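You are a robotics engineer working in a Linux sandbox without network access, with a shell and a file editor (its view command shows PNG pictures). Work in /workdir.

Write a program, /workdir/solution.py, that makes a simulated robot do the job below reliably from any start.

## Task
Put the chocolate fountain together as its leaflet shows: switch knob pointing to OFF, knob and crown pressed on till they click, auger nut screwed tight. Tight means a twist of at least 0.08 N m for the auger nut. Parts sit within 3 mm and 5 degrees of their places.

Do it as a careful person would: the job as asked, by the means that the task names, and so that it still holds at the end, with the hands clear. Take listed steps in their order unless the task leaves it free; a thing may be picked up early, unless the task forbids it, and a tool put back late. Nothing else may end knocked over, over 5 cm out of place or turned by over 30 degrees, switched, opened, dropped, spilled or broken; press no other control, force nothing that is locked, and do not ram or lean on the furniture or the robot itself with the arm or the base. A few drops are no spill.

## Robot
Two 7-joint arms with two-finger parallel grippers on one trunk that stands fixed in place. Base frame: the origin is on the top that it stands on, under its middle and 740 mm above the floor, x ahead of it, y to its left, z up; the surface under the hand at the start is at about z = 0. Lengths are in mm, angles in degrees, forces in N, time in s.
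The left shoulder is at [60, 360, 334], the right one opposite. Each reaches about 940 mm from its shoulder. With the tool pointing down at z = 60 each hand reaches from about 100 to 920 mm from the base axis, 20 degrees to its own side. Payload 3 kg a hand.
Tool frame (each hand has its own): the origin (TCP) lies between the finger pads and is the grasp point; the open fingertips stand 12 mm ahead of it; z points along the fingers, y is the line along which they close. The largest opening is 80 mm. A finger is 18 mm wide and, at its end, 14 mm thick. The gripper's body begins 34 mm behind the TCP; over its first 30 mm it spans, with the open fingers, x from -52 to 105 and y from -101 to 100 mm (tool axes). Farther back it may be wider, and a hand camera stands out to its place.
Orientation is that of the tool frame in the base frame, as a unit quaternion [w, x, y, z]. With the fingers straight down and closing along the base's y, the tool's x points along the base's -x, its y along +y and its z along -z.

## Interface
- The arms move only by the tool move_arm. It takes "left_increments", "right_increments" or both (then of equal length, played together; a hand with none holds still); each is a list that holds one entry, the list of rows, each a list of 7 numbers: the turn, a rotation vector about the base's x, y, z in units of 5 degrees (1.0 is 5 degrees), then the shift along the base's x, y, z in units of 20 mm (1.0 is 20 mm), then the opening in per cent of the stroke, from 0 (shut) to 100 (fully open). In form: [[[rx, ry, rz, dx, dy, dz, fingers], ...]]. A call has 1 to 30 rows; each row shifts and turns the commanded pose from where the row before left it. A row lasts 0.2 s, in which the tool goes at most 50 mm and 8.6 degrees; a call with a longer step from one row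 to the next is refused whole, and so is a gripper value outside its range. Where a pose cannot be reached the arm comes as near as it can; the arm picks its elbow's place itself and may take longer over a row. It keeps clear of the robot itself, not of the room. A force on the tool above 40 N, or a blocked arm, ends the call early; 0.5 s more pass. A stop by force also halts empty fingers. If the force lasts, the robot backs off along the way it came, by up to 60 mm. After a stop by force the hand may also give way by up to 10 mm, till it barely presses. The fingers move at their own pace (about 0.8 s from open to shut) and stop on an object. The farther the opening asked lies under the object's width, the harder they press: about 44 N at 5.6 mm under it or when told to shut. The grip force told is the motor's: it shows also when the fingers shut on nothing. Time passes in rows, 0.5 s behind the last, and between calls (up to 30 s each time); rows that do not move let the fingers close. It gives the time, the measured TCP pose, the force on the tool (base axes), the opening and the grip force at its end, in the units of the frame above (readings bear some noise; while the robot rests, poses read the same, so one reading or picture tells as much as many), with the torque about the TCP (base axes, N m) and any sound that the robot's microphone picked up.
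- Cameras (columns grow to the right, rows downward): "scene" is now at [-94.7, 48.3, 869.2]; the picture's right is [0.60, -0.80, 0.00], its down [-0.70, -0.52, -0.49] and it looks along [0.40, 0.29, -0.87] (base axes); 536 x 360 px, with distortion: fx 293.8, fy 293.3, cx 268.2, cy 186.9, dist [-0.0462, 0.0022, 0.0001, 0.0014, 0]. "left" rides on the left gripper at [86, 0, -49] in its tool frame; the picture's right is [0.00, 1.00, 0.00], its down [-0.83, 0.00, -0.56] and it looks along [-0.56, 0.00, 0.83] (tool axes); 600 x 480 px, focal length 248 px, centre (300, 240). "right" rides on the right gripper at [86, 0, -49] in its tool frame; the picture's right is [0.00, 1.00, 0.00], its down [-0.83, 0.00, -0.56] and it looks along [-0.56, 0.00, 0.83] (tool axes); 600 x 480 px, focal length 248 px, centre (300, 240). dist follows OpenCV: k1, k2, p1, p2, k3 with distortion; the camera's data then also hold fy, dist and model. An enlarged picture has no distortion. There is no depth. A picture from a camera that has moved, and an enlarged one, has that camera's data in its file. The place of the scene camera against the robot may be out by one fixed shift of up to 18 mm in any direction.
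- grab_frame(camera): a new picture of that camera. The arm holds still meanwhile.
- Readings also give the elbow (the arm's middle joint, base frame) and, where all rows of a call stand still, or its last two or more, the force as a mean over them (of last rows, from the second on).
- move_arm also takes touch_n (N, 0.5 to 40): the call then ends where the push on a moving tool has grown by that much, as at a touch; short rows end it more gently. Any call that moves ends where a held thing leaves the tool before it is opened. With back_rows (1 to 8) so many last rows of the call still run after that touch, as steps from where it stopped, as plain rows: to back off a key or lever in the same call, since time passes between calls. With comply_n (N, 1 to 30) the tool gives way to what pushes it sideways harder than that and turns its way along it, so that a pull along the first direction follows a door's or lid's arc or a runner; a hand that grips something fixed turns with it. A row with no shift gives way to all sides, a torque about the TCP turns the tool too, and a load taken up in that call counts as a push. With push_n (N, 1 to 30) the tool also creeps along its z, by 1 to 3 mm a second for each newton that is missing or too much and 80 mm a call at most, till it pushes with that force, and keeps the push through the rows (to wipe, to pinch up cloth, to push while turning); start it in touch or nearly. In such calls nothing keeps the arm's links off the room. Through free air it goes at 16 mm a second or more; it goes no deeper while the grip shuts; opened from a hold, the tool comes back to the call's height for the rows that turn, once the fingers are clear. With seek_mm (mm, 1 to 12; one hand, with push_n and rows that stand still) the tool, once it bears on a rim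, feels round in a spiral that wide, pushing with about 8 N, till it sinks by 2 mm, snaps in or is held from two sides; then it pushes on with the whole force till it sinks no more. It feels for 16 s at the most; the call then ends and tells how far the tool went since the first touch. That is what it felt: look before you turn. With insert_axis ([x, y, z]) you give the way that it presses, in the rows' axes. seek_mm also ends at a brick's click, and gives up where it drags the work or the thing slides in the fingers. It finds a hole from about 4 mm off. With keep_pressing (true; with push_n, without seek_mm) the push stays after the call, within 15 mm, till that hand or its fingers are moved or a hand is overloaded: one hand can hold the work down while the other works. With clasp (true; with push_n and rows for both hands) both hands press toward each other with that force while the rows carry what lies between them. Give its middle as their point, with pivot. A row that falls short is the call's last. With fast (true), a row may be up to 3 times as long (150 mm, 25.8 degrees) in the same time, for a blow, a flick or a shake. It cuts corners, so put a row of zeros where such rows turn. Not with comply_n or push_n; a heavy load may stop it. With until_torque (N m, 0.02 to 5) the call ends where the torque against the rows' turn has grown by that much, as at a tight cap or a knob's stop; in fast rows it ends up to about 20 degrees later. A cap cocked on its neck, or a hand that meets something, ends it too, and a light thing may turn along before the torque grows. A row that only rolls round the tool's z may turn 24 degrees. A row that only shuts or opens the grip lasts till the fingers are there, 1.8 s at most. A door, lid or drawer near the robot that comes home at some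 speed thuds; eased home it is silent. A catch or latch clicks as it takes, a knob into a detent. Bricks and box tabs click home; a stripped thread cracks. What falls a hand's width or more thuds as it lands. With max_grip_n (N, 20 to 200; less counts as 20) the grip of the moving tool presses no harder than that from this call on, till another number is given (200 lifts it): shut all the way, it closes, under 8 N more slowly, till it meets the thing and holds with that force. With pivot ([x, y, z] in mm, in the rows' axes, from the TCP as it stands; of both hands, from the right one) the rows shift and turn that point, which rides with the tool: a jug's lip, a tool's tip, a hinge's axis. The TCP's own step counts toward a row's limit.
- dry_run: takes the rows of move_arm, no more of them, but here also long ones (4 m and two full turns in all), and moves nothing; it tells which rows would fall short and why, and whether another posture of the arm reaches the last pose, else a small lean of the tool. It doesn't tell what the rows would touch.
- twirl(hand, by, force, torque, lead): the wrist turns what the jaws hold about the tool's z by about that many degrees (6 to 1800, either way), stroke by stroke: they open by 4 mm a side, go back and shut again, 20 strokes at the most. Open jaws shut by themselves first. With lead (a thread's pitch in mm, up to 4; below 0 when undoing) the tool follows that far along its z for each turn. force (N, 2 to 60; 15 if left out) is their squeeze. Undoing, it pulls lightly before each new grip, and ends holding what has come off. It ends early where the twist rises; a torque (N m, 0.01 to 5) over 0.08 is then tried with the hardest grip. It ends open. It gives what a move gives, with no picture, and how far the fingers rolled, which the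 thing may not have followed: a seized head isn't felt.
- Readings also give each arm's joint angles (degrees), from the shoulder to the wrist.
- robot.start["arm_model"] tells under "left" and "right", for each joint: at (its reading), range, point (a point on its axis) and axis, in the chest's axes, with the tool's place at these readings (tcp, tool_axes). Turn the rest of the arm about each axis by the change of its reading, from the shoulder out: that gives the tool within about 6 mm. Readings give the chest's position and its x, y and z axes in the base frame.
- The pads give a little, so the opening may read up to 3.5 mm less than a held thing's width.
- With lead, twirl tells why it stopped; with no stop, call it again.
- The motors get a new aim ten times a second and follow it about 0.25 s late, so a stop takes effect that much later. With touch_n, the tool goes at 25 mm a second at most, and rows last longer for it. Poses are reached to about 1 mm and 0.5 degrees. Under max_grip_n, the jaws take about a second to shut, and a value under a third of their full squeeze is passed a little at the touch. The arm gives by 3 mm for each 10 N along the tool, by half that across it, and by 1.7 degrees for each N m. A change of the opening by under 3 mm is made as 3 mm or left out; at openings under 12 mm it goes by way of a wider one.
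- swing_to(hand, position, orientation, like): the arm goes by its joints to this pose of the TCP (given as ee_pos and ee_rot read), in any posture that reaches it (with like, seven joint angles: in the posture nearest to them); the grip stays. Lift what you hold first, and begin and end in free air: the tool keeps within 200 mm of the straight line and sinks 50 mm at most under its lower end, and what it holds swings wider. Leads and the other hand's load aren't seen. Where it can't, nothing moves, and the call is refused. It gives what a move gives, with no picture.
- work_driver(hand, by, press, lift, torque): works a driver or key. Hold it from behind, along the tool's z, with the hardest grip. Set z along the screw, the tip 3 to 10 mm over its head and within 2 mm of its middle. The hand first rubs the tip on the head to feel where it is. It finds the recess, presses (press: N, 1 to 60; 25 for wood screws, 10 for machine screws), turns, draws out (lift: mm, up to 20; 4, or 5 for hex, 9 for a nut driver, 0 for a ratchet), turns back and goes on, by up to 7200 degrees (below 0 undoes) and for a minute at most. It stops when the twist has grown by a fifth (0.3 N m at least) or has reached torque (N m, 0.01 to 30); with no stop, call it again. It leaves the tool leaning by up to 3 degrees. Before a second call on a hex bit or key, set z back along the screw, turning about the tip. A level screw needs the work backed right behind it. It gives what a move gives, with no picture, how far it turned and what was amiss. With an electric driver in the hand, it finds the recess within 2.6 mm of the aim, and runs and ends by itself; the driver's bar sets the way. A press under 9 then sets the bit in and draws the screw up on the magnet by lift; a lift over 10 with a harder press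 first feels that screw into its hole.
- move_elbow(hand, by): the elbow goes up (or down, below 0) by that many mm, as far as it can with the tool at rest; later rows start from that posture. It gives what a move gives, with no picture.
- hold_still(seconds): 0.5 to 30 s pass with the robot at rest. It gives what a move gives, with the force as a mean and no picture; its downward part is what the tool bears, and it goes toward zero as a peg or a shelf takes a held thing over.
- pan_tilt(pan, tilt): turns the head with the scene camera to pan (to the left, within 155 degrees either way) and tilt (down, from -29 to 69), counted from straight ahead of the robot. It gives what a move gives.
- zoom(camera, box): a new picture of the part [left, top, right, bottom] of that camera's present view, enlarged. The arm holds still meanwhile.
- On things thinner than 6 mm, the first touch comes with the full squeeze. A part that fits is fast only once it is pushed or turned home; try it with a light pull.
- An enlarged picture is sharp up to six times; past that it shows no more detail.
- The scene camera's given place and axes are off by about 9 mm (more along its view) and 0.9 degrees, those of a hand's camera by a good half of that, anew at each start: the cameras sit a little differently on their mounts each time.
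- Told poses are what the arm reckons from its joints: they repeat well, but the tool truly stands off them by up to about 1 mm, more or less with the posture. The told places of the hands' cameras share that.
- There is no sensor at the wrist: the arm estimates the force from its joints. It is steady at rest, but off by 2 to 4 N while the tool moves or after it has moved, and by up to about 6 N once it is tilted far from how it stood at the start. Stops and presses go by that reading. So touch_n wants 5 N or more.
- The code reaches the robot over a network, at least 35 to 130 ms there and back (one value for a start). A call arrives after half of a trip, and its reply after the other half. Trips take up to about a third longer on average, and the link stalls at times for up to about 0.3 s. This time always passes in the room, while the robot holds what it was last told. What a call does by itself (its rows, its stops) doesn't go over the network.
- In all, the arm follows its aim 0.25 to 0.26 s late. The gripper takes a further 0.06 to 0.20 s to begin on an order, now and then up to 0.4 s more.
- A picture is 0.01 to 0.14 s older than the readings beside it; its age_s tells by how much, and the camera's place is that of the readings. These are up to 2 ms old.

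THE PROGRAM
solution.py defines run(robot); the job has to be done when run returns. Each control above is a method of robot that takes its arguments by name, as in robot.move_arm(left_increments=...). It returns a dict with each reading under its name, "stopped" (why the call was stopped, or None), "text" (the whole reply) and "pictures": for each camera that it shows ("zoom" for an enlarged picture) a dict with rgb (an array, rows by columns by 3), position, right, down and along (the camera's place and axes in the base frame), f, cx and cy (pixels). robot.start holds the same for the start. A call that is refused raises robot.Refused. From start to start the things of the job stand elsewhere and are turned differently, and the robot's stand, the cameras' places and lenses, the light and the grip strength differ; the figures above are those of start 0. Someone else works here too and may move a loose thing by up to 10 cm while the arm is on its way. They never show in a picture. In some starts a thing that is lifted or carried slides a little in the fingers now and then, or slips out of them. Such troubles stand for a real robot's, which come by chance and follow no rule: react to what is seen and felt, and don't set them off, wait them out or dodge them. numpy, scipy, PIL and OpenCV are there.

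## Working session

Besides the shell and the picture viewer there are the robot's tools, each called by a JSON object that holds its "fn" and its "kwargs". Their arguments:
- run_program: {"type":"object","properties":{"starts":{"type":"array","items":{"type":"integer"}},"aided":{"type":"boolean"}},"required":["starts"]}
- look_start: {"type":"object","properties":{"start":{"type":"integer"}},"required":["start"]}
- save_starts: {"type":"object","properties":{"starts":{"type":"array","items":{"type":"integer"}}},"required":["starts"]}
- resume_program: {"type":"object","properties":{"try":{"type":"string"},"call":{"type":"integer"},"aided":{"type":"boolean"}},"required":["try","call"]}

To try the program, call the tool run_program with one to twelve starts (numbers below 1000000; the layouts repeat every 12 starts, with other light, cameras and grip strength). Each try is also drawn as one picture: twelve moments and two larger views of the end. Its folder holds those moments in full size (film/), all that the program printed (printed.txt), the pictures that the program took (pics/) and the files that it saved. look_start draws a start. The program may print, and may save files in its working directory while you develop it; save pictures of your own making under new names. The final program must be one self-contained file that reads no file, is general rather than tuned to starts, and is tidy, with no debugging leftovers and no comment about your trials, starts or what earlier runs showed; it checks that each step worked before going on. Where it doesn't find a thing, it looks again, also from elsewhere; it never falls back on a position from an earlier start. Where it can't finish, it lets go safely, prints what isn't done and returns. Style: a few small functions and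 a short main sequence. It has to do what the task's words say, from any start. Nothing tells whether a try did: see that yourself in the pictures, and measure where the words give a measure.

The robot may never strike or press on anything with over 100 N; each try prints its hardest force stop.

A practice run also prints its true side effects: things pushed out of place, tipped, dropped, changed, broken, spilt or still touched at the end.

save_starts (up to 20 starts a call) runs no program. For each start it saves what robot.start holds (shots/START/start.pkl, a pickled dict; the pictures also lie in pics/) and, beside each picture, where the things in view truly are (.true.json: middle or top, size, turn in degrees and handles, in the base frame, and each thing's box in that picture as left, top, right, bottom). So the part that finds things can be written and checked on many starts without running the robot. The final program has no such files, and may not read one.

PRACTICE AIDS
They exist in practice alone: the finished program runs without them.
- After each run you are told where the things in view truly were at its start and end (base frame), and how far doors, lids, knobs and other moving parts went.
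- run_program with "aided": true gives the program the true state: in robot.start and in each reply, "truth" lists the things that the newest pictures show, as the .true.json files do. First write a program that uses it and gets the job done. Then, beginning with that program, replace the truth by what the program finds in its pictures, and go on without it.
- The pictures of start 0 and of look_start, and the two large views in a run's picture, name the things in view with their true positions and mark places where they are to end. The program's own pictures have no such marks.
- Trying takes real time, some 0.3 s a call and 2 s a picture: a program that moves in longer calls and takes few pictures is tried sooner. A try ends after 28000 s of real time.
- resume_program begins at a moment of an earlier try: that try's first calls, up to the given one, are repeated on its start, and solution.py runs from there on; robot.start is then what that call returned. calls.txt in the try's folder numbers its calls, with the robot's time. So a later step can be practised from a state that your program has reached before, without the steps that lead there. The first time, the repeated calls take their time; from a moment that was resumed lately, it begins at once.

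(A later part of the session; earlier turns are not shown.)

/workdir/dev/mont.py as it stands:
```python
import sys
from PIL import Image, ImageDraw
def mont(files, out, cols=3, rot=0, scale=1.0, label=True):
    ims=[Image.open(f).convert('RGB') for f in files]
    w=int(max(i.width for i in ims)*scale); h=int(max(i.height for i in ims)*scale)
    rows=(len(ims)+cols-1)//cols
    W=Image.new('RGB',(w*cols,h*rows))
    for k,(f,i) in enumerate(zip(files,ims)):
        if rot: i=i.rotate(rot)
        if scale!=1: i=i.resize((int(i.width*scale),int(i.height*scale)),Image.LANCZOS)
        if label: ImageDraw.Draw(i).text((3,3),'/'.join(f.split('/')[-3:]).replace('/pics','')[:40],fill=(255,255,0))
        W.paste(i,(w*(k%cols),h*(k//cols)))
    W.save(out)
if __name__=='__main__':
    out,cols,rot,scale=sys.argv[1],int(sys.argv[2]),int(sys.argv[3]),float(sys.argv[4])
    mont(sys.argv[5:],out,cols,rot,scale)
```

```bash
cd /workdir && cat src/3_arm.py src/4_vision.py
```

```text
# ---------------------------------------------------------------- an arm

HAND = np.array([[0, y, z, r] for y in (-80, -40, 0, 40, 80) for z, r in ((-56, 23), (-85, 29))]
                + [[-34, 0, -66, 22], [92, 0, -56, 18], [58, 0, -78, 12], [0, 0, -130, 46], [0, 0, -180, 48],
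                   [0, -65, -125, 26], [0, 65, -125, 26]], float)
LEAFLETS = 488., 54.        # the leaflets' stands: x of their foot, and their slope
NEIGHBOUR = 45., 150.       # the next job's things lie right of this y and are up to this high


class Arm:
    """One arm: its readings, its kinematics, and its simple moves."""

    def __init__(self, robot, side):
        self.robot, self.side = robot, side
        model, chest = robot.start['arm_model'][side], np.array(robot.start['chest position'])
        self.zero, self.limits = np.array(model['at']), np.array(model['range'])
        self.points, self.axes = np.array(model['point']) + chest, np.array(model['axis'])
        self.tool = shift(*model['tcp'] + chest)
        self.tool[:3, :3] = Rotation.from_matrix(np.transpose(model['tool_axes'])).as_matrix()
        self.read(robot.start)
        self.aim, self.opening = self.pose, 80.
        self.mount = inv(self.pose) @ camera_pose(robot.start['pictures'][side])
        self.correction = np.eye(4)     # from the camera's told pose to its true one
        self.part, self.held = None, None       # what the hand holds, and its pose in the tool frame

    def read(self, reply):
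        w, x, y, z = reply[self.side + '_ee_rot']
        self.pose = shift(*reply[self.side + '_ee_pos'])
        self.pose[:3, :3] = Rotation.from_quat([x, y, z, w]).as_matrix()
        self.joints = np.array(reply[self.side + '_joint angles'])
        self.force = np.array(reply[self.side + '_wrist_force'])
        self.gap = reply[self.side + '_finger_gap']
        return reply

    def links(self, postures):
        """For each posture: the tool's pose, and a point on each joint's axis and its direction."""
        link = np.tile(np.eye(4), (len(postures), 1, 1))
        points, axes = [], []
        for point, axis, angles in zip(self.points, self.axes, (postures - self.zero).T):
            points.append(apply(link, point[None])[:, 0])
            axes.append(link[:, :3, :3] @ axis)
            link = link @ shift(*point) @ nudges(np.outer(angles, [0, 0, 0, *axis])) @ shift(*-point)
        return link @ self.tool, np.stack(points, 1), np.stack(axes, 1)

    def solve(self, poses, postures, rounds=35):
        """Inverse kinematics from these starting postures; also tells which of them arrived."""
        low, high = self.limits[:, 0] + 3, self.limits[:, 1] - 3
        for _ in range(rounds):
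            tools, points, axes = self.links(postures)
            offset, spin = difference(tools, poses)
            error = np.c_[offset / 200, np.radians(spin)]
            slopes = np.concatenate([np.cross(axes, tools[:, None, :3, 3] - points) / 200, axes], 2)
            for _ in range(2):
                stiffness = slopes.transpose(0, 2, 1) @ slopes + 1e-3 * np.eye(6)
                step = np.degrees(slopes @ np.linalg.solve(stiffness, error[..., None]))[..., 0]
                slopes[np.where(step < 0, postures <= low, postures >= high)] = 0
            step *= 25 / np.maximum(25, np.abs(step).max(1, keepdims=True))
            postures = np.clip(postures + step, low, high)
        return postures, norm(error, axis=1) < 2e-3

    def balls(self, postures):
        """The arm as balls (x, y, z, radius): its fixed end, and its wrist, hand, fingers and load."""
        tools, points, axes = self.links(postures)
        shoulder, elbow, wrist = points[:, 0], points[:, 3], points[:, 5]
        forearm = axes[:, 4] * np.sign(np.sum(axes[:, 4] * (elbow - wrist), 1, keepdims=True))
        upper = [(shoulder - [0, 0, drop], radius) for drop, radius in ((0, 60), (70, 60), (140, 58), (205, 60),
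                                                                        (255, 66), (300, 72))]
        upper += [(shoulder + side * 72 * axes[:, 1], 60) for side in (-1, 1)]
        upper += [(shoulder + share * (elbow - shoulder), 66) for share in (0.35, 0.7)]
        upper += [(elbow + side * 50 * axes[:, 3], 60) for side in (-1, 1)]
        lower = [(wrist + along * forearm, 58) for along in (0, 90, 180, 270)] + [(points[:, 6] * 0 + apply(tools, np.array([[0, 0, -235.]]))[:, 0], 48)]
        lower += [(wrist + side * 60 * axes[:, 5], 48) for side in (-1, 1)]
        carried = [[0, side * (self.opening / 2 + 10), z, 11] for side in (-1, 1) for z in (1, -20)]
        if self.part:
            size = min(self.part.radius, self.part.height / 2)
            rim = [(*polar(self.part.radius - size, a), z) for a in range(0, 360, 45)
                   for z in np.linspace(size, self.part.height - size, 3)]
            carried += [[*point, size] for point in apply(self.held, np.unique(np.round(rim), axis=0))]
        hand = np.r_[HAND, carried]

        def stack(balls):
            return np.stack([np.c_[centre, np.full(len(centre), radius)] for centre, radius in balls], 1)
        on_tool = np.dstack([apply(tools, hand[:, :3]), np.tile(hand[:, 3], (len(tools), 1))])
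        return stack(upper), np.concatenate([stack(lower), on_tool], 1)

    def rows(self, pose, speed, settle):
        offset, spin = difference(self.aim, pose)
        count = int(max(1, np.ceil(norm(offset) / (0.2 * speed)), np.ceil(norm(spin) / min(8, speed / 8))))
        fingers = self.opening / 0.8
        return [[*spin / count / 5, *offset / count / 20, fingers]] * count + [[0.] * 6 + [fingers]] * settle

    def send(self, rows, **options):
        rows = [[float(value) for value in row] for row in rows]
        return self.read(self.robot.move_arm(**{self.side + '_increments': [rows]}, **options))

    def move(self, pose, speed=120., settle=0, **options):
        """Go straight to a pose; returns the last reply."""
        rows = self.rows(pose, speed, settle)
        for first in range(0, len(rows), 30):
            reply = self.send(rows[first:first + 30], **options)
            if reply['stopped']:
                self.aim = self.pose
                return reply
        self.aim = pose
        return reply

    def can_move(self, pose):
        rows = [[float(value) for value in row] for row in self.rows(pose, 240, 0)]
        return 'short' not in self.robot.dry_run(**{self.side + '_increments': [rows]})['text']

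    def swing(self, pose, posture):
        x, y, z, w = Rotation.from_matrix(pose[:3, :3]).as_quat().tolist()
        reply = self.read(self.robot.swing_to(hand=self.side, position=pose[:3, 3].tolist(),
                                              orientation=[w, x, y, z], like=posture.tolist()))
        self.aim = self.pose if reply['stopped'] else pose
        return reply

    def fingers(self, opening, **options):
        self.opening = opening
        return self.send([[0] * 6 + [opening / 0.8]], **options)


# ---------------------------------------------------------------- planning

def ball_gaps(these, those):
    """For each posture, the least distance between two sets of balls."""
    distances = norm(these[:, :, None, :3] - those[:, None, :, :3], axis=3)
    return (distances - these[:, :, None, 3] - those[:, None, :, 3]).min((1, 2))


def clearance(cell, arm, postures, ignore=()):
    """For each posture, how far the arm and its load stay from everything else, and from the table."""
    upper, lower = arm.balls(postures)
    x, y, z, radius = np.moveaxis(lower, 2, 0)
    foot, slope = LEAFLETS[0], np.radians(LEAFLETS[1])
    gaps = [np.maximum((foot - x) * np.sin(slope) + z * np.cos(slope), z - 280) - radius,
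            np.maximum(y - NEIGHBOUR[0], z - NEIGHBOUR[1]) - radius]
    for part, pose in cell.where.items():
        if part not in ignore and part is not arm.part:
            for at_x, at_y, _, top, foot_radius, top_radius, *_ in part.solids:
                px, py, pz = apply(pose, np.array([[at_x, at_y, top]]))[0]
                beside = np.hypot(x - px, y - py) - max(foot_radius, top_radius)
                gaps.append(np.hypot(np.maximum(beside, 0), np.maximum(z - pz, 0)) - radius)
    other = cell.left if arm is cell.right else cell.right
    others = np.concatenate(other.balls(other.joints[None]), 1)
    column = np.array([[[0, 0, height, 60.] for height in range(0, 800, 80)]])
    body = len(HAND) + 7
    gap = np.min([np.min(gaps, (0, 2)), ball_gaps(np.concatenate([upper[:, 8:], lower], 1), np.concatenate([others, column], 1)),
                  ball_gaps(lower[:, 4:], upper[:, :8]), (z - radius)[:, :body].min(1) - 10], 0)
    return gap, (z - radius).min(1)


def plan(cell, arm, options, ignore=()):
    """Rank options, each a chain of tool poses that the arm is to pass in one posture.

    Returns (cost, index of the option, postures along its chain) for those that are possible, best first.
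    """
    options = np.array(options)
    shapes = [[0, 0, 0, 140, 0, 40], [-60, -50, 75, 160, 60, 55], [60, -50, -75, 160, -60, 55],
              [-15, 14, 30, 160, 135, -10], [15, 14, -30, 160, -135, -10]]
    which = np.repeat(np.arange(len(options)), 2 * len(shapes) + 1)
    seeds = np.tile([shape + [last] for shape in shapes for last in (-135, 45)] + [arm.joints], (len(options), 1))
    away = options[which, 0, :2, 3] - arm.points[0, :2]
    facing = np.degrees(np.arctan2(away[:, 1], away[:, 0])) * arm.axes[0, 2]
    seeds[:, 0] += np.where(np.all(seeds == arm.joints, 1), 0, facing)
    chain, cost = seeds[:, None], np.zeros(len(which))
    for step in range(options.shape[1]):
        postures, arrived = arm.solve(options[which, step], chain[:, -1], 20 if step else 35)
        gap = clearance(cell, arm, postures, ignore)[0]
        slack = np.minimum(postures - arm.limits[:, 0], arm.limits[:, 1] - postures).min(1)
        cost += (3 * np.maximum(0, 30 - gap) + 6 * np.maximum(0, 12 - slack)) / options.shape[1]
        good = arrived & (gap > 2) & (arm.links(postures)[1][:, 3, 2] > 330)
        if step:
            good &= np.abs(postures - chain[:, -1]).max(1) < 70
        chain, cost, which = np.concatenate([chain, postures[:, None]], 1)[good], cost[good], which[good]
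        if not good.any():
            return []
    cost += 0.15 * np.abs(chain[:, -1] - arm.joints).max(1) + 0.2 * np.abs(chain[:, 1, [2, 4]]).sum(1)
    return [(cost[i], which[i], chain[i, 1:]) for i in np.argsort(cost)]


def route(cell, arm, goal, rng):
    """Postures by which the arm gets to `goal`, keeping clear and high: a lazy roadmap search."""
    ends = np.array([arm.joints, goal])
    share = rng.uniform(0, 1, (90, 1)).round(1)
    between = ends[0] + share * (ends[1] - ends[0])
    tools = arm.links(between)[0]
    tools[:, :3, 3] += rng.uniform([-90, -90, 0], [120, 90, 250], (len(tools), 3)) * rng.uniform(0.2, 1.2, share.shape)
    nodes = np.r_[ends, arm.solve(tools, between, 6)[0]]
    least = min(8, clearance(cell, arm, ends)[0].min() - 1.5)
    costs = np.abs(nodes[:, None] - nodes).max(2) + 40
    known = np.zeros(costs.shape, bool)
    for _ in range(250):
        lengths, before = dijkstra(costs, indices=0, return_predecessors=True)
        if np.isinf(lengths[1]):
            break
        path = [1]
        while path[0]:
            path.insert(0, before[path[0]])
        fresh = [(a, b) for a, b in zip(path, path[1:]) if not known[a, b]]
        if not fresh:
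            return nodes[path[1:]]
        for a, b in fresh:
            postures = np.linspace(nodes[a], nodes[b], 20)
            gap, lowest = clearance(cell, arm, postures)
            tools = arm.links(postures)[0]
            length = norm(np.diff(tools[:, :3, 3], axis=0), axis=1).sum()
            risk = np.maximum(0, 1 - gap / 45) + 0.4 * np.maximum(0, 1 - lowest / 150)
            possible = gap.min() > least and lowest.min() > 5 and tools[:, 2, 2].max() < -0.6
            costs[a, b] = costs[b, a] = costs[a, b] + length * (0.1 + risk.mean()) if possible else np.inf
            known[a, b] = known[b, a] = True
    raise Stuck('no clear way for the arm')


def travel(cell, arm, pose, posture):
    """Take the arm to a pose, in this posture, by a clear way."""
    for _ in range(4):
        try:
            way = route(cell, arm, posture, cell.rng)
            for via, stop in zip(way, [*arm.links(way)[0][:-1], pose]):
                if arm.swing(stop, via)['stopped']:
                    raise Interrupted(f'the {arm.side} arm was stopped on its way')
            return
        except Interrupted:
            raise
        except (Stuck, cell.robot.Refused) as why:
            print('route', why)
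            continue
    raise Stuck(f'the {arm.side} arm finds no way')


class Interrupted(Stuck):
    pass


def reach(cell, arm, options, ignore=()):
    """Go to the last pose of the best of these chains (see plan); returns which chain it is."""
    for _, index, postures in plan(cell, arm, options, ignore)[:6]:
        try:
            travel(cell, arm, options[index][-1], postures[-1])
        except Interrupted:
            raise
        except Stuck:
            continue
        if len(postures) == 1 or arm.can_move(options[index][0]):
            return index
    raise Stuck(f'the {arm.side} arm cannot reach the place')


# ---------------------------------------------------------------- seeing

def camera_pose(picture):
    pose = shift(*picture['position'])
    pose[:3, :3] = Rotation.from_matrix(np.c_[picture['right'], picture['down'], picture['along']]).as_matrix()
    return pose


class View:
    """A picture of a hand camera, with the hand's pose and the picture's edges."""

    def __init__(self, arm, picture):
        self.told = camera_pose(picture)
        self.camera, self.tool, self.gap = self.told @ arm.correction, self.told @ inv(arm.mount), arm.gap
        self.focal, self.centre = picture['f'], np.array([picture['cx'], picture['cy']]) - 0.5
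        self.image = cv2.GaussianBlur(np.sqrt(picture['rgb'].astype(np.float32) * 255), (0, 0), 0.8)
        dx, dy = (cv2.Sobel(self.image, -1, *order) / 8 for order in ((1, 0), (0, 1)))
        power = (dx * dx + dy * dy).sum(2)
        self.noise = np.sqrt(np.median(power))
        doubled = np.dstack([(dx * dx - dy * dy).sum(2), 2 * (dx * dy).sum(2)])
        self.edges = doubled / (power + (1 + 3 * self.noise) ** 2)[..., None]      # direction, at twice its angle

    def project(self, points, camera=None):
        local = apply(inv(self.camera if camera is None else camera), points)
        return self.centre + self.focal * local[..., :2] / np.maximum(local[..., 2:], 1)

    def normals(self, points, tangents):
        along = self.project(points + 0.1 * tangents) - self.project(points)
        return along[..., ::-1] * [1, -1] / (norm(along, axis=-1, keepdims=True) + 1e-9)

    def inside(self, pixels):
        return np.all((pixels > 4) & (pixels < np.array(self.image.shape[1::-1]) - 5), -1)

    def behind_hand(self, rays):
        x, y, z = np.abs(apply(inv(self.tool), rays)).T[:2].tolist() + [apply(inv(self.tool), rays)[..., 2].T]
        x, y = np.array(x), np.array(y) - self.gap / 2
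        return ((x < 11) & (y > -1) & (y < 16) & (z < 13.5) | (x < 13) & (y > 3) & (y < 29) & (z < -5)
                | (x < 25) & (z < -32)).any(0)

    def outline(self, part, pose, edges, scene):
        """The points and tangents of these edges that the camera can see, in the part's frame."""
        eye = self.camera[:3, 3]
        points, tangents = map(np.concatenate, zip(*(edge((inv(pose) @ self.camera)[:3, 3]) for edge in edges)))
        placed = apply(pose, points)
        sight = eye - placed
        rays = placed[:, None] + np.geomspace(0.003, 0.9, 150)[:, None] * sight[:, None]
        hidden = self.behind_hand(rays) | ~self.inside(self.project(placed))
        for other, other_pose in {**scene, part: pose}.items():
            x, y, z = np.moveaxis(apply(inv(other_pose), rays), 2, 0)
            grow = -0.3 if other is part else 0.3
            for at_x, at_y, low, high, out0, out1, in0, in1 in other.solids:
                radius, share = np.hypot(x - at_x, y - at_y), (z - low) / (high - low)
                hidden |= ((z > low + 0.2) & (z < high - 0.2) & (radius < out0 + share * (out1 - out0) + grow)
                           & (radius > (in0 + share * (in1 - in0) - grow if in0 else -1))).any(1)
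        return points[~hidden], tangents[~hidden]

    def match(self, poses, points, tangents, blur):
        """For each pose, how well the picture's edges run along the outline."""
        field = cv2.GaussianBlur(self.edges, (0, 0), blur)
        placed = apply(poses, points)
        nx, ny = np.moveaxis(self.normals(placed, tangents @ np.swapaxes(poses[:, :3, :3], 1, 2)), 2, 0)
        found = sample(field, self.project(placed))
        return (found[..., 0] * (nx * nx - ny * ny) + found[..., 1] * 2 * nx * ny).mean(1)

    def snap(self, points, tangents, reach):
        """For each point of an outline: the strongest edge across it, its normal, and whether there is one."""
        pixels, normals = self.project(points), self.normals(points, tangents)
        steps = np.arange(-reach - 1, reach + 1.1, 0.5)
        profile = sample(self.image, pixels[:, None] + steps[:, None] * normals[:, None], cv2.INTER_CUBIC)
        slope = norm(profile[:, 2:] - profile[:, :-2], axis=2)
        peaks = np.where((slope[:, 1:-1] >= slope[:, :-2]) & (slope[:, 1:-1] >= slope[:, 2:]), slope[:, 1:-1], 0)
        best, each = (peaks * (1 - 0.5 * np.abs(steps[2:-2]) / reach)).argmax(1), np.arange(len(points))
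        before, peak, after = (slope[each, best + k] for k in range(3))
        offset = steps[2:-2][best] + np.clip(0.25 * (before - after) / (before - 2 * peak + after - 1e-6), -0.5, 0.5)
        return pixels + offset[:, None] * normals, normals, peaks[each, best] > 0.8 + 2 * self.noise


def sample(image, pixels, how=cv2.INTER_LINEAR):
    pixels = pixels.astype(np.float32)
    return np.concatenate([cv2.remap(image, block[..., 0], block[..., 1], how)
                           for block in np.array_split(pixels, len(pixels) // 30000 + 1)])


def look(arm, point=None, radius=None):
    """Take a picture: the whole view, or enlarged so that it just shows a ball of this radius."""
    if point is None:
        return View(arm, arm.robot.grab_frame(camera=arm.side)['pictures'][arm.side])
    lens = arm.robot.start['pictures'][arm.side]
    size = np.array(lens['rgb'].shape[1::-1]) / 2
    local = apply(inv(arm.pose @ arm.mount @ arm.correction), np.array([point], float))[0]
    half = size * np.clip(lens['f'] * radius / local[2] / size[1], 1 / 6, 1)
    middle = np.clip(size + lens['f'] * local[:2] / local[2], half, 2 * size - half)
    box = np.r_[middle - half, middle + half].round().astype(int).tolist()
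    return View(arm, arm.robot.zoom(camera=arm.side, box=box)['pictures']['zoom'])


def search(view, part, pose, edges, ranges, scene, pivot=np.eye(4)):
    """Coarse-to-fine search for the pose within these ranges (shifts and turns at the pivot)."""
    ranges = np.array(ranges, float)
    free = ranges > 0
    frame, back = pose @ pivot, inv(pivot)
    points, tangents = view.outline(part, pose, edges, scene)
    if len(points) < 8:
        return pose
    lever = np.radians(norm(apply(back, points), axis=1).mean())
    spacing = max(0.5, (np.prod((2 * ranges * ([1] * 3 + [lever] * 3))[free]) / 2500) ** (1 / free.sum()))
    unit = free / np.array([1] * 3 + [lever] * 3)
    counts = (ranges / spacing * ([1] * 3 + [lever] * 3)).round()
    steps = np.array(list(product(*(np.arange(-n, n + 1) for n in counts)))) * unit * spacing
    around = np.array(list(product(*((-1, 0, 1) if f else (0,) for f in free)))) * unit
    scale = view.focal / norm(apply(pose, points) - view.camera[:3, 3], axis=1).mean()
    while True:
        scores = view.match(frame @ nudges(steps) @ back, points, tangents, max(0.7, 0.4 * spacing * scale))
        best = steps[np.argsort(-scores)[:12]]
        if spacing * scale < 1.5:
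            return frame @ nudges(best[0]) @ back
        spacing /= 2
        steps = np.unique((best[:, None] + around * spacing).reshape(-1, 6).round(4), axis=0)


def adjust(views, part, pose, edges, leeway, scene, pivot=np.eye(4), camera_leeway=(0,) * 6, reaches=(4, 2.5)):
    """Least-squares fit of a pose, and maybe of the camera's mount, to the edges in the views.

    The leeways tell how far each shift and turn may plausibly go. Returns the pose, the camera's
    correction, and the share of the outline that lies on edges in the worst view.
    """
    leeway, cameras = np.r_[leeway, camera_leeway].astype(float), [view.camera for view in views]

    def unpack(values):
        steps = np.zeros(12)
        steps[leeway > 0] = values * leeway[leeway > 0]
        return pose @ pivot @ nudges(steps[:6]) @ inv(pivot), nudges(steps[6:])

    def misfits(values):
        moved, correction = unpack(values)
        return [np.where(seen, ((view.project(apply(moved, points), camera @ correction) - pixels) * normals).sum(1), 9)
                for view, camera, (points, pixels, normals, seen) in zip(views, cameras, found)]

    values = np.zeros(np.count_nonzero(leeway))
    for reach in reaches:
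        moved, correction = unpack(values)
        found = []
        for view, camera in zip(views, cameras):
            view.camera = camera @ correction
            points, tangents = view.outline(part, moved, edges, scene)
            if len(points) < 8:
                return pose, np.eye(4), 0.
            found.append((points, *view.snap(apply(moved, points), tangents @ moved[:3, :3].T, reach)))
        values = least_squares(lambda v: np.concatenate(misfits(v) + [v]), values, loss='cauchy', f_scale=reach / 3).x
    return *unpack(values), min(np.mean(np.abs(misfit) < 1.5) for misfit in misfits(values))
```

View /workdir/start0/pics/000_scene.png

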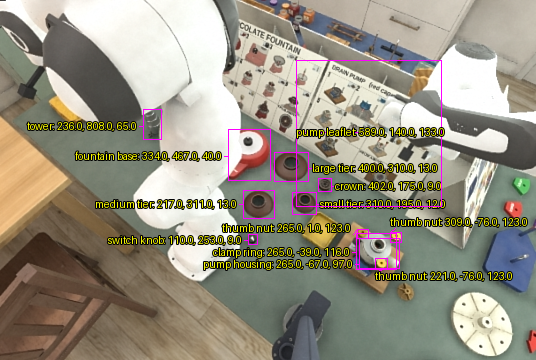

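```bash
cd /workdir && ls runs/00[3-8]* runs/007_start2/pics runs/005_start2/pics runs/004_start2/pics v; cat dev/base.py | head -150; cat shots/2/pics/000_scene.true.json | head -60
```

```text
runs/003_start2:
calls.txt
film
film.png
pics
printed.txt
solution.py

runs/004_start2:
calls.txt
film
film.png
pics
printed.txt
solution.py

runs/004_start2/pics:
000_left.json
000_left.png
000_right.json
000_right.png
000_scene.json
000_scene.png
002_zoom.json
002_zoom.png
003_zoom.json
003_zoom.png
004_zoom.json
004_zoom.png
005_zoom.json
005_zoom.png
006_zoom.json
006_zoom.png
007_zoom.json
007_zoom.png
008_zoom.json
008_zoom.png
009_zoom.json
009_zoom.png
010_zoom.json
010_zoom.png
011_zoom.json
011_zoom.png
012_zoom.json
012_zoom.png
013_zoom.json
013_zoom.png

runs/005_start2:
calls.txt
film
film.png
pics
printed.txt
solution.py

runs/005_start2/pics:
000_left.json
000_left.png
000_right.json
000_right.png
000_scene.json
000_scene.png
002_zoom.json
002_zoom.png
005_zoom.json
005_zoom.png
007_zoom.json
007_zoom.png
010_zoom.json
010_zoom.png
012_zoom.json
012_zoom.png
017_zoom.json
017_zoom.png
020_zoom.json
020_zoom.png
023_zoom.json
023_zoom.png
026_zoom.json
026_zoom.png
028_zoom.json
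028_zoom.png
031_zoom.json
031_zoom.png
033_zoom.json
033_zoom.png
037_zoom.json
037_zoom.png
039_zoom.json
039_zoom.png
042_zoom.json
042_zoom.png

runs/006_start2:
calls.txt
film
film.png
pics
printed.txt
solution.py

runs/007_start2:
calls.txt
film
film.png
geo1.pkl
pics
printed.txt
solution.py

runs/007_start2/pics:
000_left.json
000_left.png
000_right.json
000_right.png
000_scene.json
000_scene.png
005_zoom.json
005_zoom.png
008_zoom.json
008_zoom.png
012_zoom.json
012_zoom.png
015_zoom.json
015_zoom.png
019_zoom.json
019_zoom.png
022_zoom.json
022_zoom.png
026_zoom.json
026_zoom.png
029_zoom.json
029_zoom.png
037_zoom.json
037_zoom.png
043_zoom.json
043_zoom.png
049_zoom.json
049_zoom.png
051_zoom.json
051_zoom.png
053_zoom.json
053_zoom.png
059_zoom.json
059_zoom.png
062_zoom.json
062_zoom.png
068_zoom.json
068_zoom.png
070_zoom.json
070_zoom.png
072_zoom.json
072_zoom.png
079_zoom.json
079_zoom.png
085_zoom.json
085_zoom.png

runs/008_start2:
calls.txt
film
film.png
pics
printed.txt
solution.py

v:
leaf.png
lefts.png
m.png
scenes.png
import numpy as np, cv2, pickle
from scipy.spatial.transform import Rotation as Rot

DOWN = Rot.from_quat([0, 1, 0, 0])
CAM_P = np.array([86., 0, -49])

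def tool(yaw=0, pitch=0):
    return Rot.from_euler('z', yaw, degrees=True) * Rot.from_euler('y', -pitch, degrees=True) * DOWN

class Arm:
    def __init__(s, robot, side='left'):
        s.r, s.side = robot, side
        s.take(robot.start)
        s.grip = 100. * s.gap / 80
        s.grip = min(100., s.grip)
    def take(s, rep):
        if s.side + '_ee_pos' in rep:
            s.rep = rep
            s.p = np.array(rep[s.side + '_ee_pos'], float)
            q = rep[s.side + '_ee_rot']
            s.R = Rot.from_quat([q[1], q[2], q[3], q[0]])
            s.gap = rep[s.side + '_finger_gap']
            s.f = np.array(rep[s.side + '_wrist_force'], float)
        return rep
    def rows(s, rows, **kw):
        return s.take(s.r.move_arm(**{s.side + '_increments': [[list(map(float, r)) for r in rows]]}, **kw))
    def go(s, p=None, R=None, grip=None, step=35., rstep=7., hold=0, **kw):
        p = s.p if p is None else np.array(p, float)
        R = s.R if R is None else R
        if grip is not None: s.grip = grip
        while True:
            d = p - s.p
            rv = np.degrees((R * s.R.inv()).as_rotvec())
            n = int(max(1, np.ceil(np.linalg.norm(d) / step), np.ceil(np.linalg.norm(rv) / rstep)))
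            row = [*(rv / n / 5), *(d / n / 20), s.grip]
            m = min(n, 30 - hold)
            rep = s.rows([row] * m + [[0] * 6 + [s.grip]] * hold, **kw)
            if m == n or rep['stopped']: return rep

def project(cam, P):
    d = np.asarray(P, float) - cam['position']
    z = d @ cam['along']
    return np.stack([cam['cx'] + cam['f'] * (d @ cam['right']) / z, cam['cy'] + cam['f'] * (d @ cam['down']) / z], -1)

def cam_of(a):
    M = a.R.as_matrix()
    return dict(position=a.p + M @ CAM_P, right=M @ [0, 1, 0], down=M @ [-0.8263, 0, -0.5632], along=M @ [-0.5632, 0, 0.8263], f=247.8, cx=300., cy=240.)

def zoom_at(a, P, times=6):
    u, v = project(cam_of(a), P)
    w, h = 300 / times, 240 / times
    u = np.clip(u, w, 600 - w); v = np.clip(v, h, 480 - h)
    rep = a.r.zoom(camera=a.side, box=[int(round(x)) for x in (u - w, v - h, u + w, v + h)])
    return rep['pictures']['zoom']

def truth(rep):
    t = rep['truth']
    t = t['things'] if isinstance(t, dict) and 'things' in t else t
    return t

class Kin:
    def __init__(s, start, side):
        m = start['arm_model'][side]
        o = np.array(start['chest position'])
        s.at = np.array(m['at']); s.lim = np.array(m['range'])
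        s.pt = np.array(m['point']) + o; s.ax = np.array(m['axis']); s.ax /= np.linalg.norm(s.ax, axis=1)[:, None]
        s.tcp = np.array(m['tcp']) + o; s.R0 = Rot.from_matrix(np.array(m['tool_axes']).T).as_matrix()
    def fk(s, q):
        q = np.atleast_2d(q); n = len(q)
        R = np.tile(np.eye(3), (n, 1, 1)); t = np.zeros((n, 3)); P = []; A = []
        for i in range(7):
            P.append(R @ s.pt[i] + t); A.append(R @ s.ax[i])
            Ri = Rot.from_rotvec(np.radians(q[:, i] - s.at[i])[:, None] * s.ax[i]).as_matrix()
            R = R @ Ri
            t = P[-1] - R @ s.pt[i]
        return R @ s.tcp + t, R @ s.R0, np.stack(P, 1), np.stack(A, 1)
    def ik(s, p, R, q, it=60, margin=2):
        q = np.array(np.atleast_2d(q), float)
        for k in range(it):
            tp, tR, P, A = s.fk(q)
            e = np.concatenate([(p - tp) / 200, Rot.from_matrix(R.as_matrix() @ tR.transpose(0, 2, 1)).as_rotvec()], 1)
            J = np.concatenate([np.cross(A, tp[:, None] - P) / 200, A], 2).transpose(0, 2, 1)
            def step(J): return (J.transpose(0, 2, 1) @ np.linalg.solve(J @ J.transpose(0, 2, 1) + 1e-3 * np.eye(6), e[..., None]))[..., 0]
            dq = step(J)
            blocked = ((q <= s.lim[:, 0] + margin) & (dq < 0)) | ((q >= s.lim[:, 1] - margin) & (dq > 0))
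            dq = step(J * ~blocked[:, None])
            dq *= np.minimum(1, 0.4 / (np.abs(dq).max(1, keepdims=True) + 1e-9))
            q = np.clip(q + np.degrees(dq), s.lim[:, 0] + margin, s.lim[:, 1] - margin)
        return q, np.linalg.norm(e, axis=1) < 2e-3

def aim(campos, target, up=(0, 0, 1)):
    al = np.array(target, float) - campos; al /= np.linalg.norm(al)
    rt = np.cross(up, al); rt /= np.linalg.norm(rt)
    dn = np.cross(al, rt)
    C = np.array([[0, 1, 0], [-0.8263, 0, -0.5632], [-0.5632, 0, 0.8263]]).T
    R = Rot.from_matrix(np.stack([rt, dn, al], 1) @ np.linalg.inv(C))
    return np.array(campos, float) - R.apply(CAM_P), R

def orbit(target, az, el, dist):
    """camera looks toward azimuth az, down by el"""
    az, el = np.radians([az, el])
    d = np.array([np.cos(az) * np.cos(el), np.sin(az) * np.cos(el), -np.sin(el)])
    return aim(np.array(target, float) - dist * d, target)

def swing(a, p, R, like=None):
    q = R.as_quat()
    kw = {} if like is None else dict(like=[float(x) for x in like])
    try:
        rep = a.take(a.r.swing_to(hand=a.side, position=[float(x) for x in p], orientation=[float(x) for x in (q[3], q[0], q[1], q[2])], **kw))
    except a.r.Refused as e:
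        print('refused', p, e); return None
    return rep

def joints(a): return np.array(a.rep[a.side + '_joint angles'])
np.set_printoptions(precision=1, suppress=True, linewidth=170)
{"time_s": 0.0, "things": [{"name": "fountain base", "centre": [357.0, 466.0, 40.0], "size": [150.0, 205.0, 80.0], "yaw": -89.0, "tilt": 0, "foot_top_z": [0.0, 80.0], "box": [219, 173, 262, 212]}, {"name": "steel basin", "centre": [385.0, 690.0, 22.0], "size": [160.0, 160.0, 44.0], "yaw": -65.0, "tilt": 0, "foot_top_z": [0.0, 44.0], "box": [186, 151, 222, 180]}, {"name": "auger", "centre": [219.0, 636.0, 79.0], "size": [24.0, 24.0, 134.0], "yaw": -93.0, "tilt": 0, "foot_top_z": [12.0, 146.0], "box": [179, 179, 191, 200]}, {"name": "tower", "centre": [367.0, 831.0, 65.0], "size": [75.0, 69.0, 130.0], "yaw": -39.0, "tilt": 0, "foot_top_z": [0.0, 130.0], "box": [169, 139, 188, 167]}, {"name": "large tier", "centre": [400.0, 310.0, 13.0], "size": [120.0, 120.0, 26.0], "yaw": -90.0, "tilt": 0, "foot_top_z": [0.0, 26.0], "box": [263, 193, 291, 217]}, {"name": "medium tier", "centre": [208.0, 315.0, 13.0], "size": [98.0, 98.0, 25.0], "yaw": -103.0, "tilt": 0, "foot_top_z": [0.0, 25.0], "box": [238, 229, 263, 253]}, {"name": "small tier", "centre": [310.0, 195.0, 12.0], "size": [76.0, 76.0, 24.0], "yaw": -90.0, "tilt": 0, "foot_top_z": [0.0, 24.0], "box": [280, 227, 301, 245]}, {"name": "switch knob", "centre": [208.0, 216.0, 9.0], "size": [28.0, 28.0, 17.0], "yaw": -46.0, "tilt": 0, "foot_top_z": [0.0, 17.0], "box": [268, 249, 276, 258]}, {"name": "crown", "centre": [449.0, 161.0, 9.0], "size": [41.0, 41.0, 18.0], "yaw": -75.0, "tilt": 0, "foot_top_z": [0.0, 18.0], "box": [310, 206, 320, 217]}, {"name": "thumb nut", "centre": [309.0, -76.0, 123.0], "size": [24.0, 24.0, 21.0], "yaw": -90.0, "tilt":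 0, "foot_top_z": [113.0, 134.0], "box": [365, 256, 374, 265]}, {"name": "pump leaflet", "centre": [589.0, 140.0, 133.0], "size": [420.0, 193.0, 265.0], "yaw": -90.0, "tilt": 0, "foot_top_z": [0.0, 265.0], "box": [280, 120, 405, 232]}, {"name": "thumb nut", "centre": [265.0, 1.0, 123.0], "size": [24.0, 24.0, 21.0], "yaw": -90.0, "tilt": 0, "foot_top_z": [113.0, 134.0], "box": [336, 256, 346, 264]}, {"name": "clamp ring", "centre": [265.0, -39.0, 116.0], "size": [97.0, 108.0, 15.0], "yaw": -90.0, "tilt": 0, "foot_top_z": [109.0, 124.0], "box": [336, 258, 370, 290]}, {"name": "pump housing", "centre": [265.0, -67.0, 97.0], "size": [108.0, 75.0, 61.0], "yaw": -90.0, "tilt": 0, "foot_top_z": [66.0, 127.0], "box": [340, 263, 375, 289]}, {"name": "fountain leaflet", "centre": [589.0, 570.0, 133.0], "size": [420.0, 193.0, 265.0], "yaw": -90.0, "tilt": 0, "foot_top_z": [0.0, 265.0], "box": [206, 102, 301, 184]}, {"name": "thumb nut", "centre": [221.0, -76.0, 123.0], "size": [24.0, 24.0, 21.0], "yaw": -90.0, "tilt": 0, "foot_top_z": [113.0, 134.0], "box": [354, 281, 364, 290]}]}
```

View /workdir/v/leaf.png

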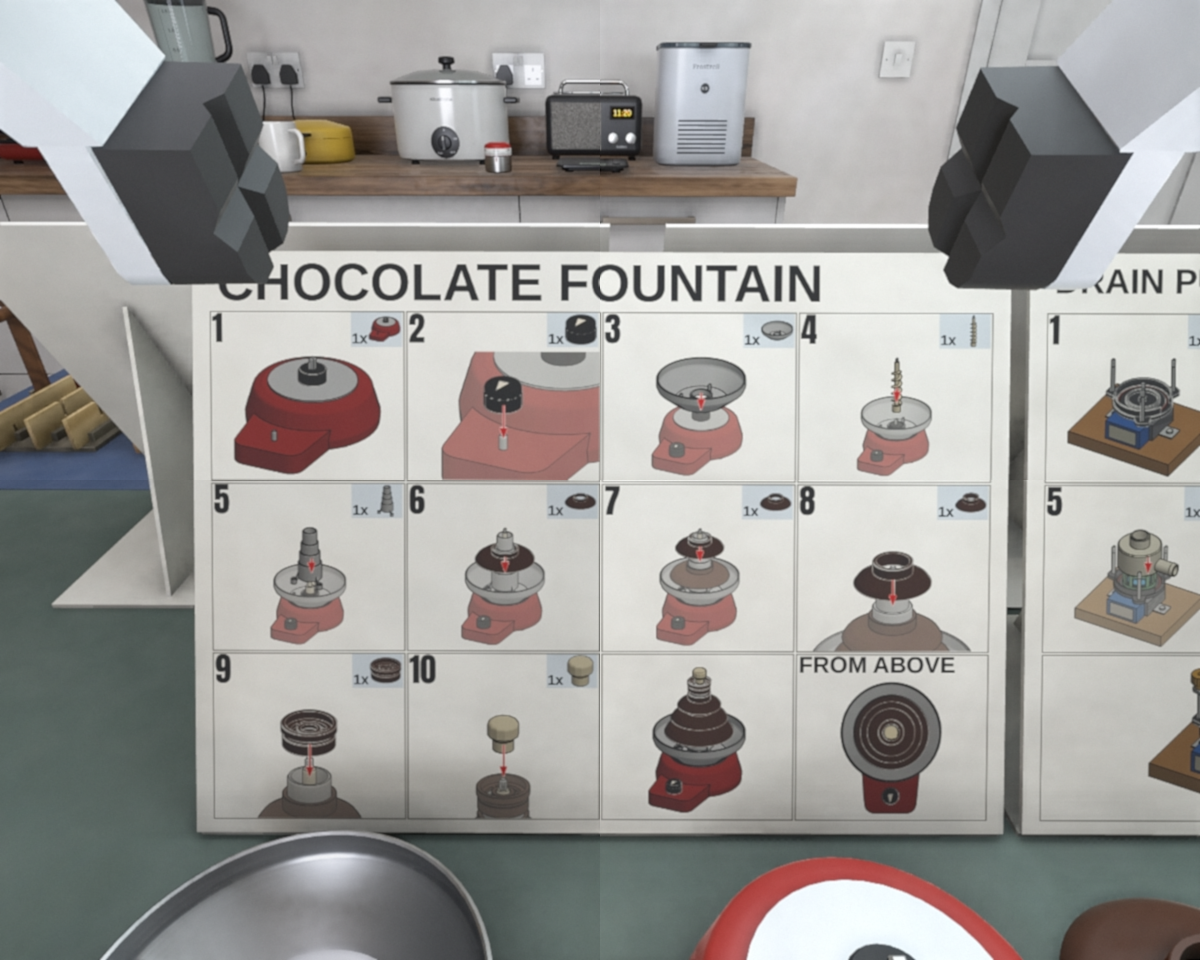

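```bash
cd /workdir && python3 dev/mont.py v/m.png 4 180 0.75 runs/005_start2/pics/0{02,05,07,10,12,17,20,23,26,28,31,33,37,39,42}_zoom.png; python3 dev/mont.py v/m2.png 4 180 0.75 runs/003_start2/pics/*_left.png; ls runs/003_start2/pics runs/006_start2/pics
```

```text
runs/003_start2/pics:
000_left.json
000_left.png
000_right.json
000_right.png
000_scene.json
000_scene.png
002_left.json
002_left.png
003_zoom.json
003_zoom.png
004_zoom.json
004_zoom.png
005_zoom.json
005_zoom.png
006_zoom.json
006_zoom.png
007_zoom.json
007_zoom.png

runs/006_start2/pics:
000_left.json
000_left.png
000_right.json
000_right.png
000_scene.json
000_scene.png
006_zoom.json
006_zoom.png
007_left.json
007_left.png
010_zoom.json
010_zoom.png
011_left.json
011_left.png
013_zoom.json
013_zoom.png
014_left.json
014_left.png
016_zoom.json
016_zoom.png
017_left.json
017_left.png
020_zoom.json
020_zoom.png
021_left.json
021_left.png
022_zoom.json
022_zoom.png
024_zoom.json
024_zoom.png
```

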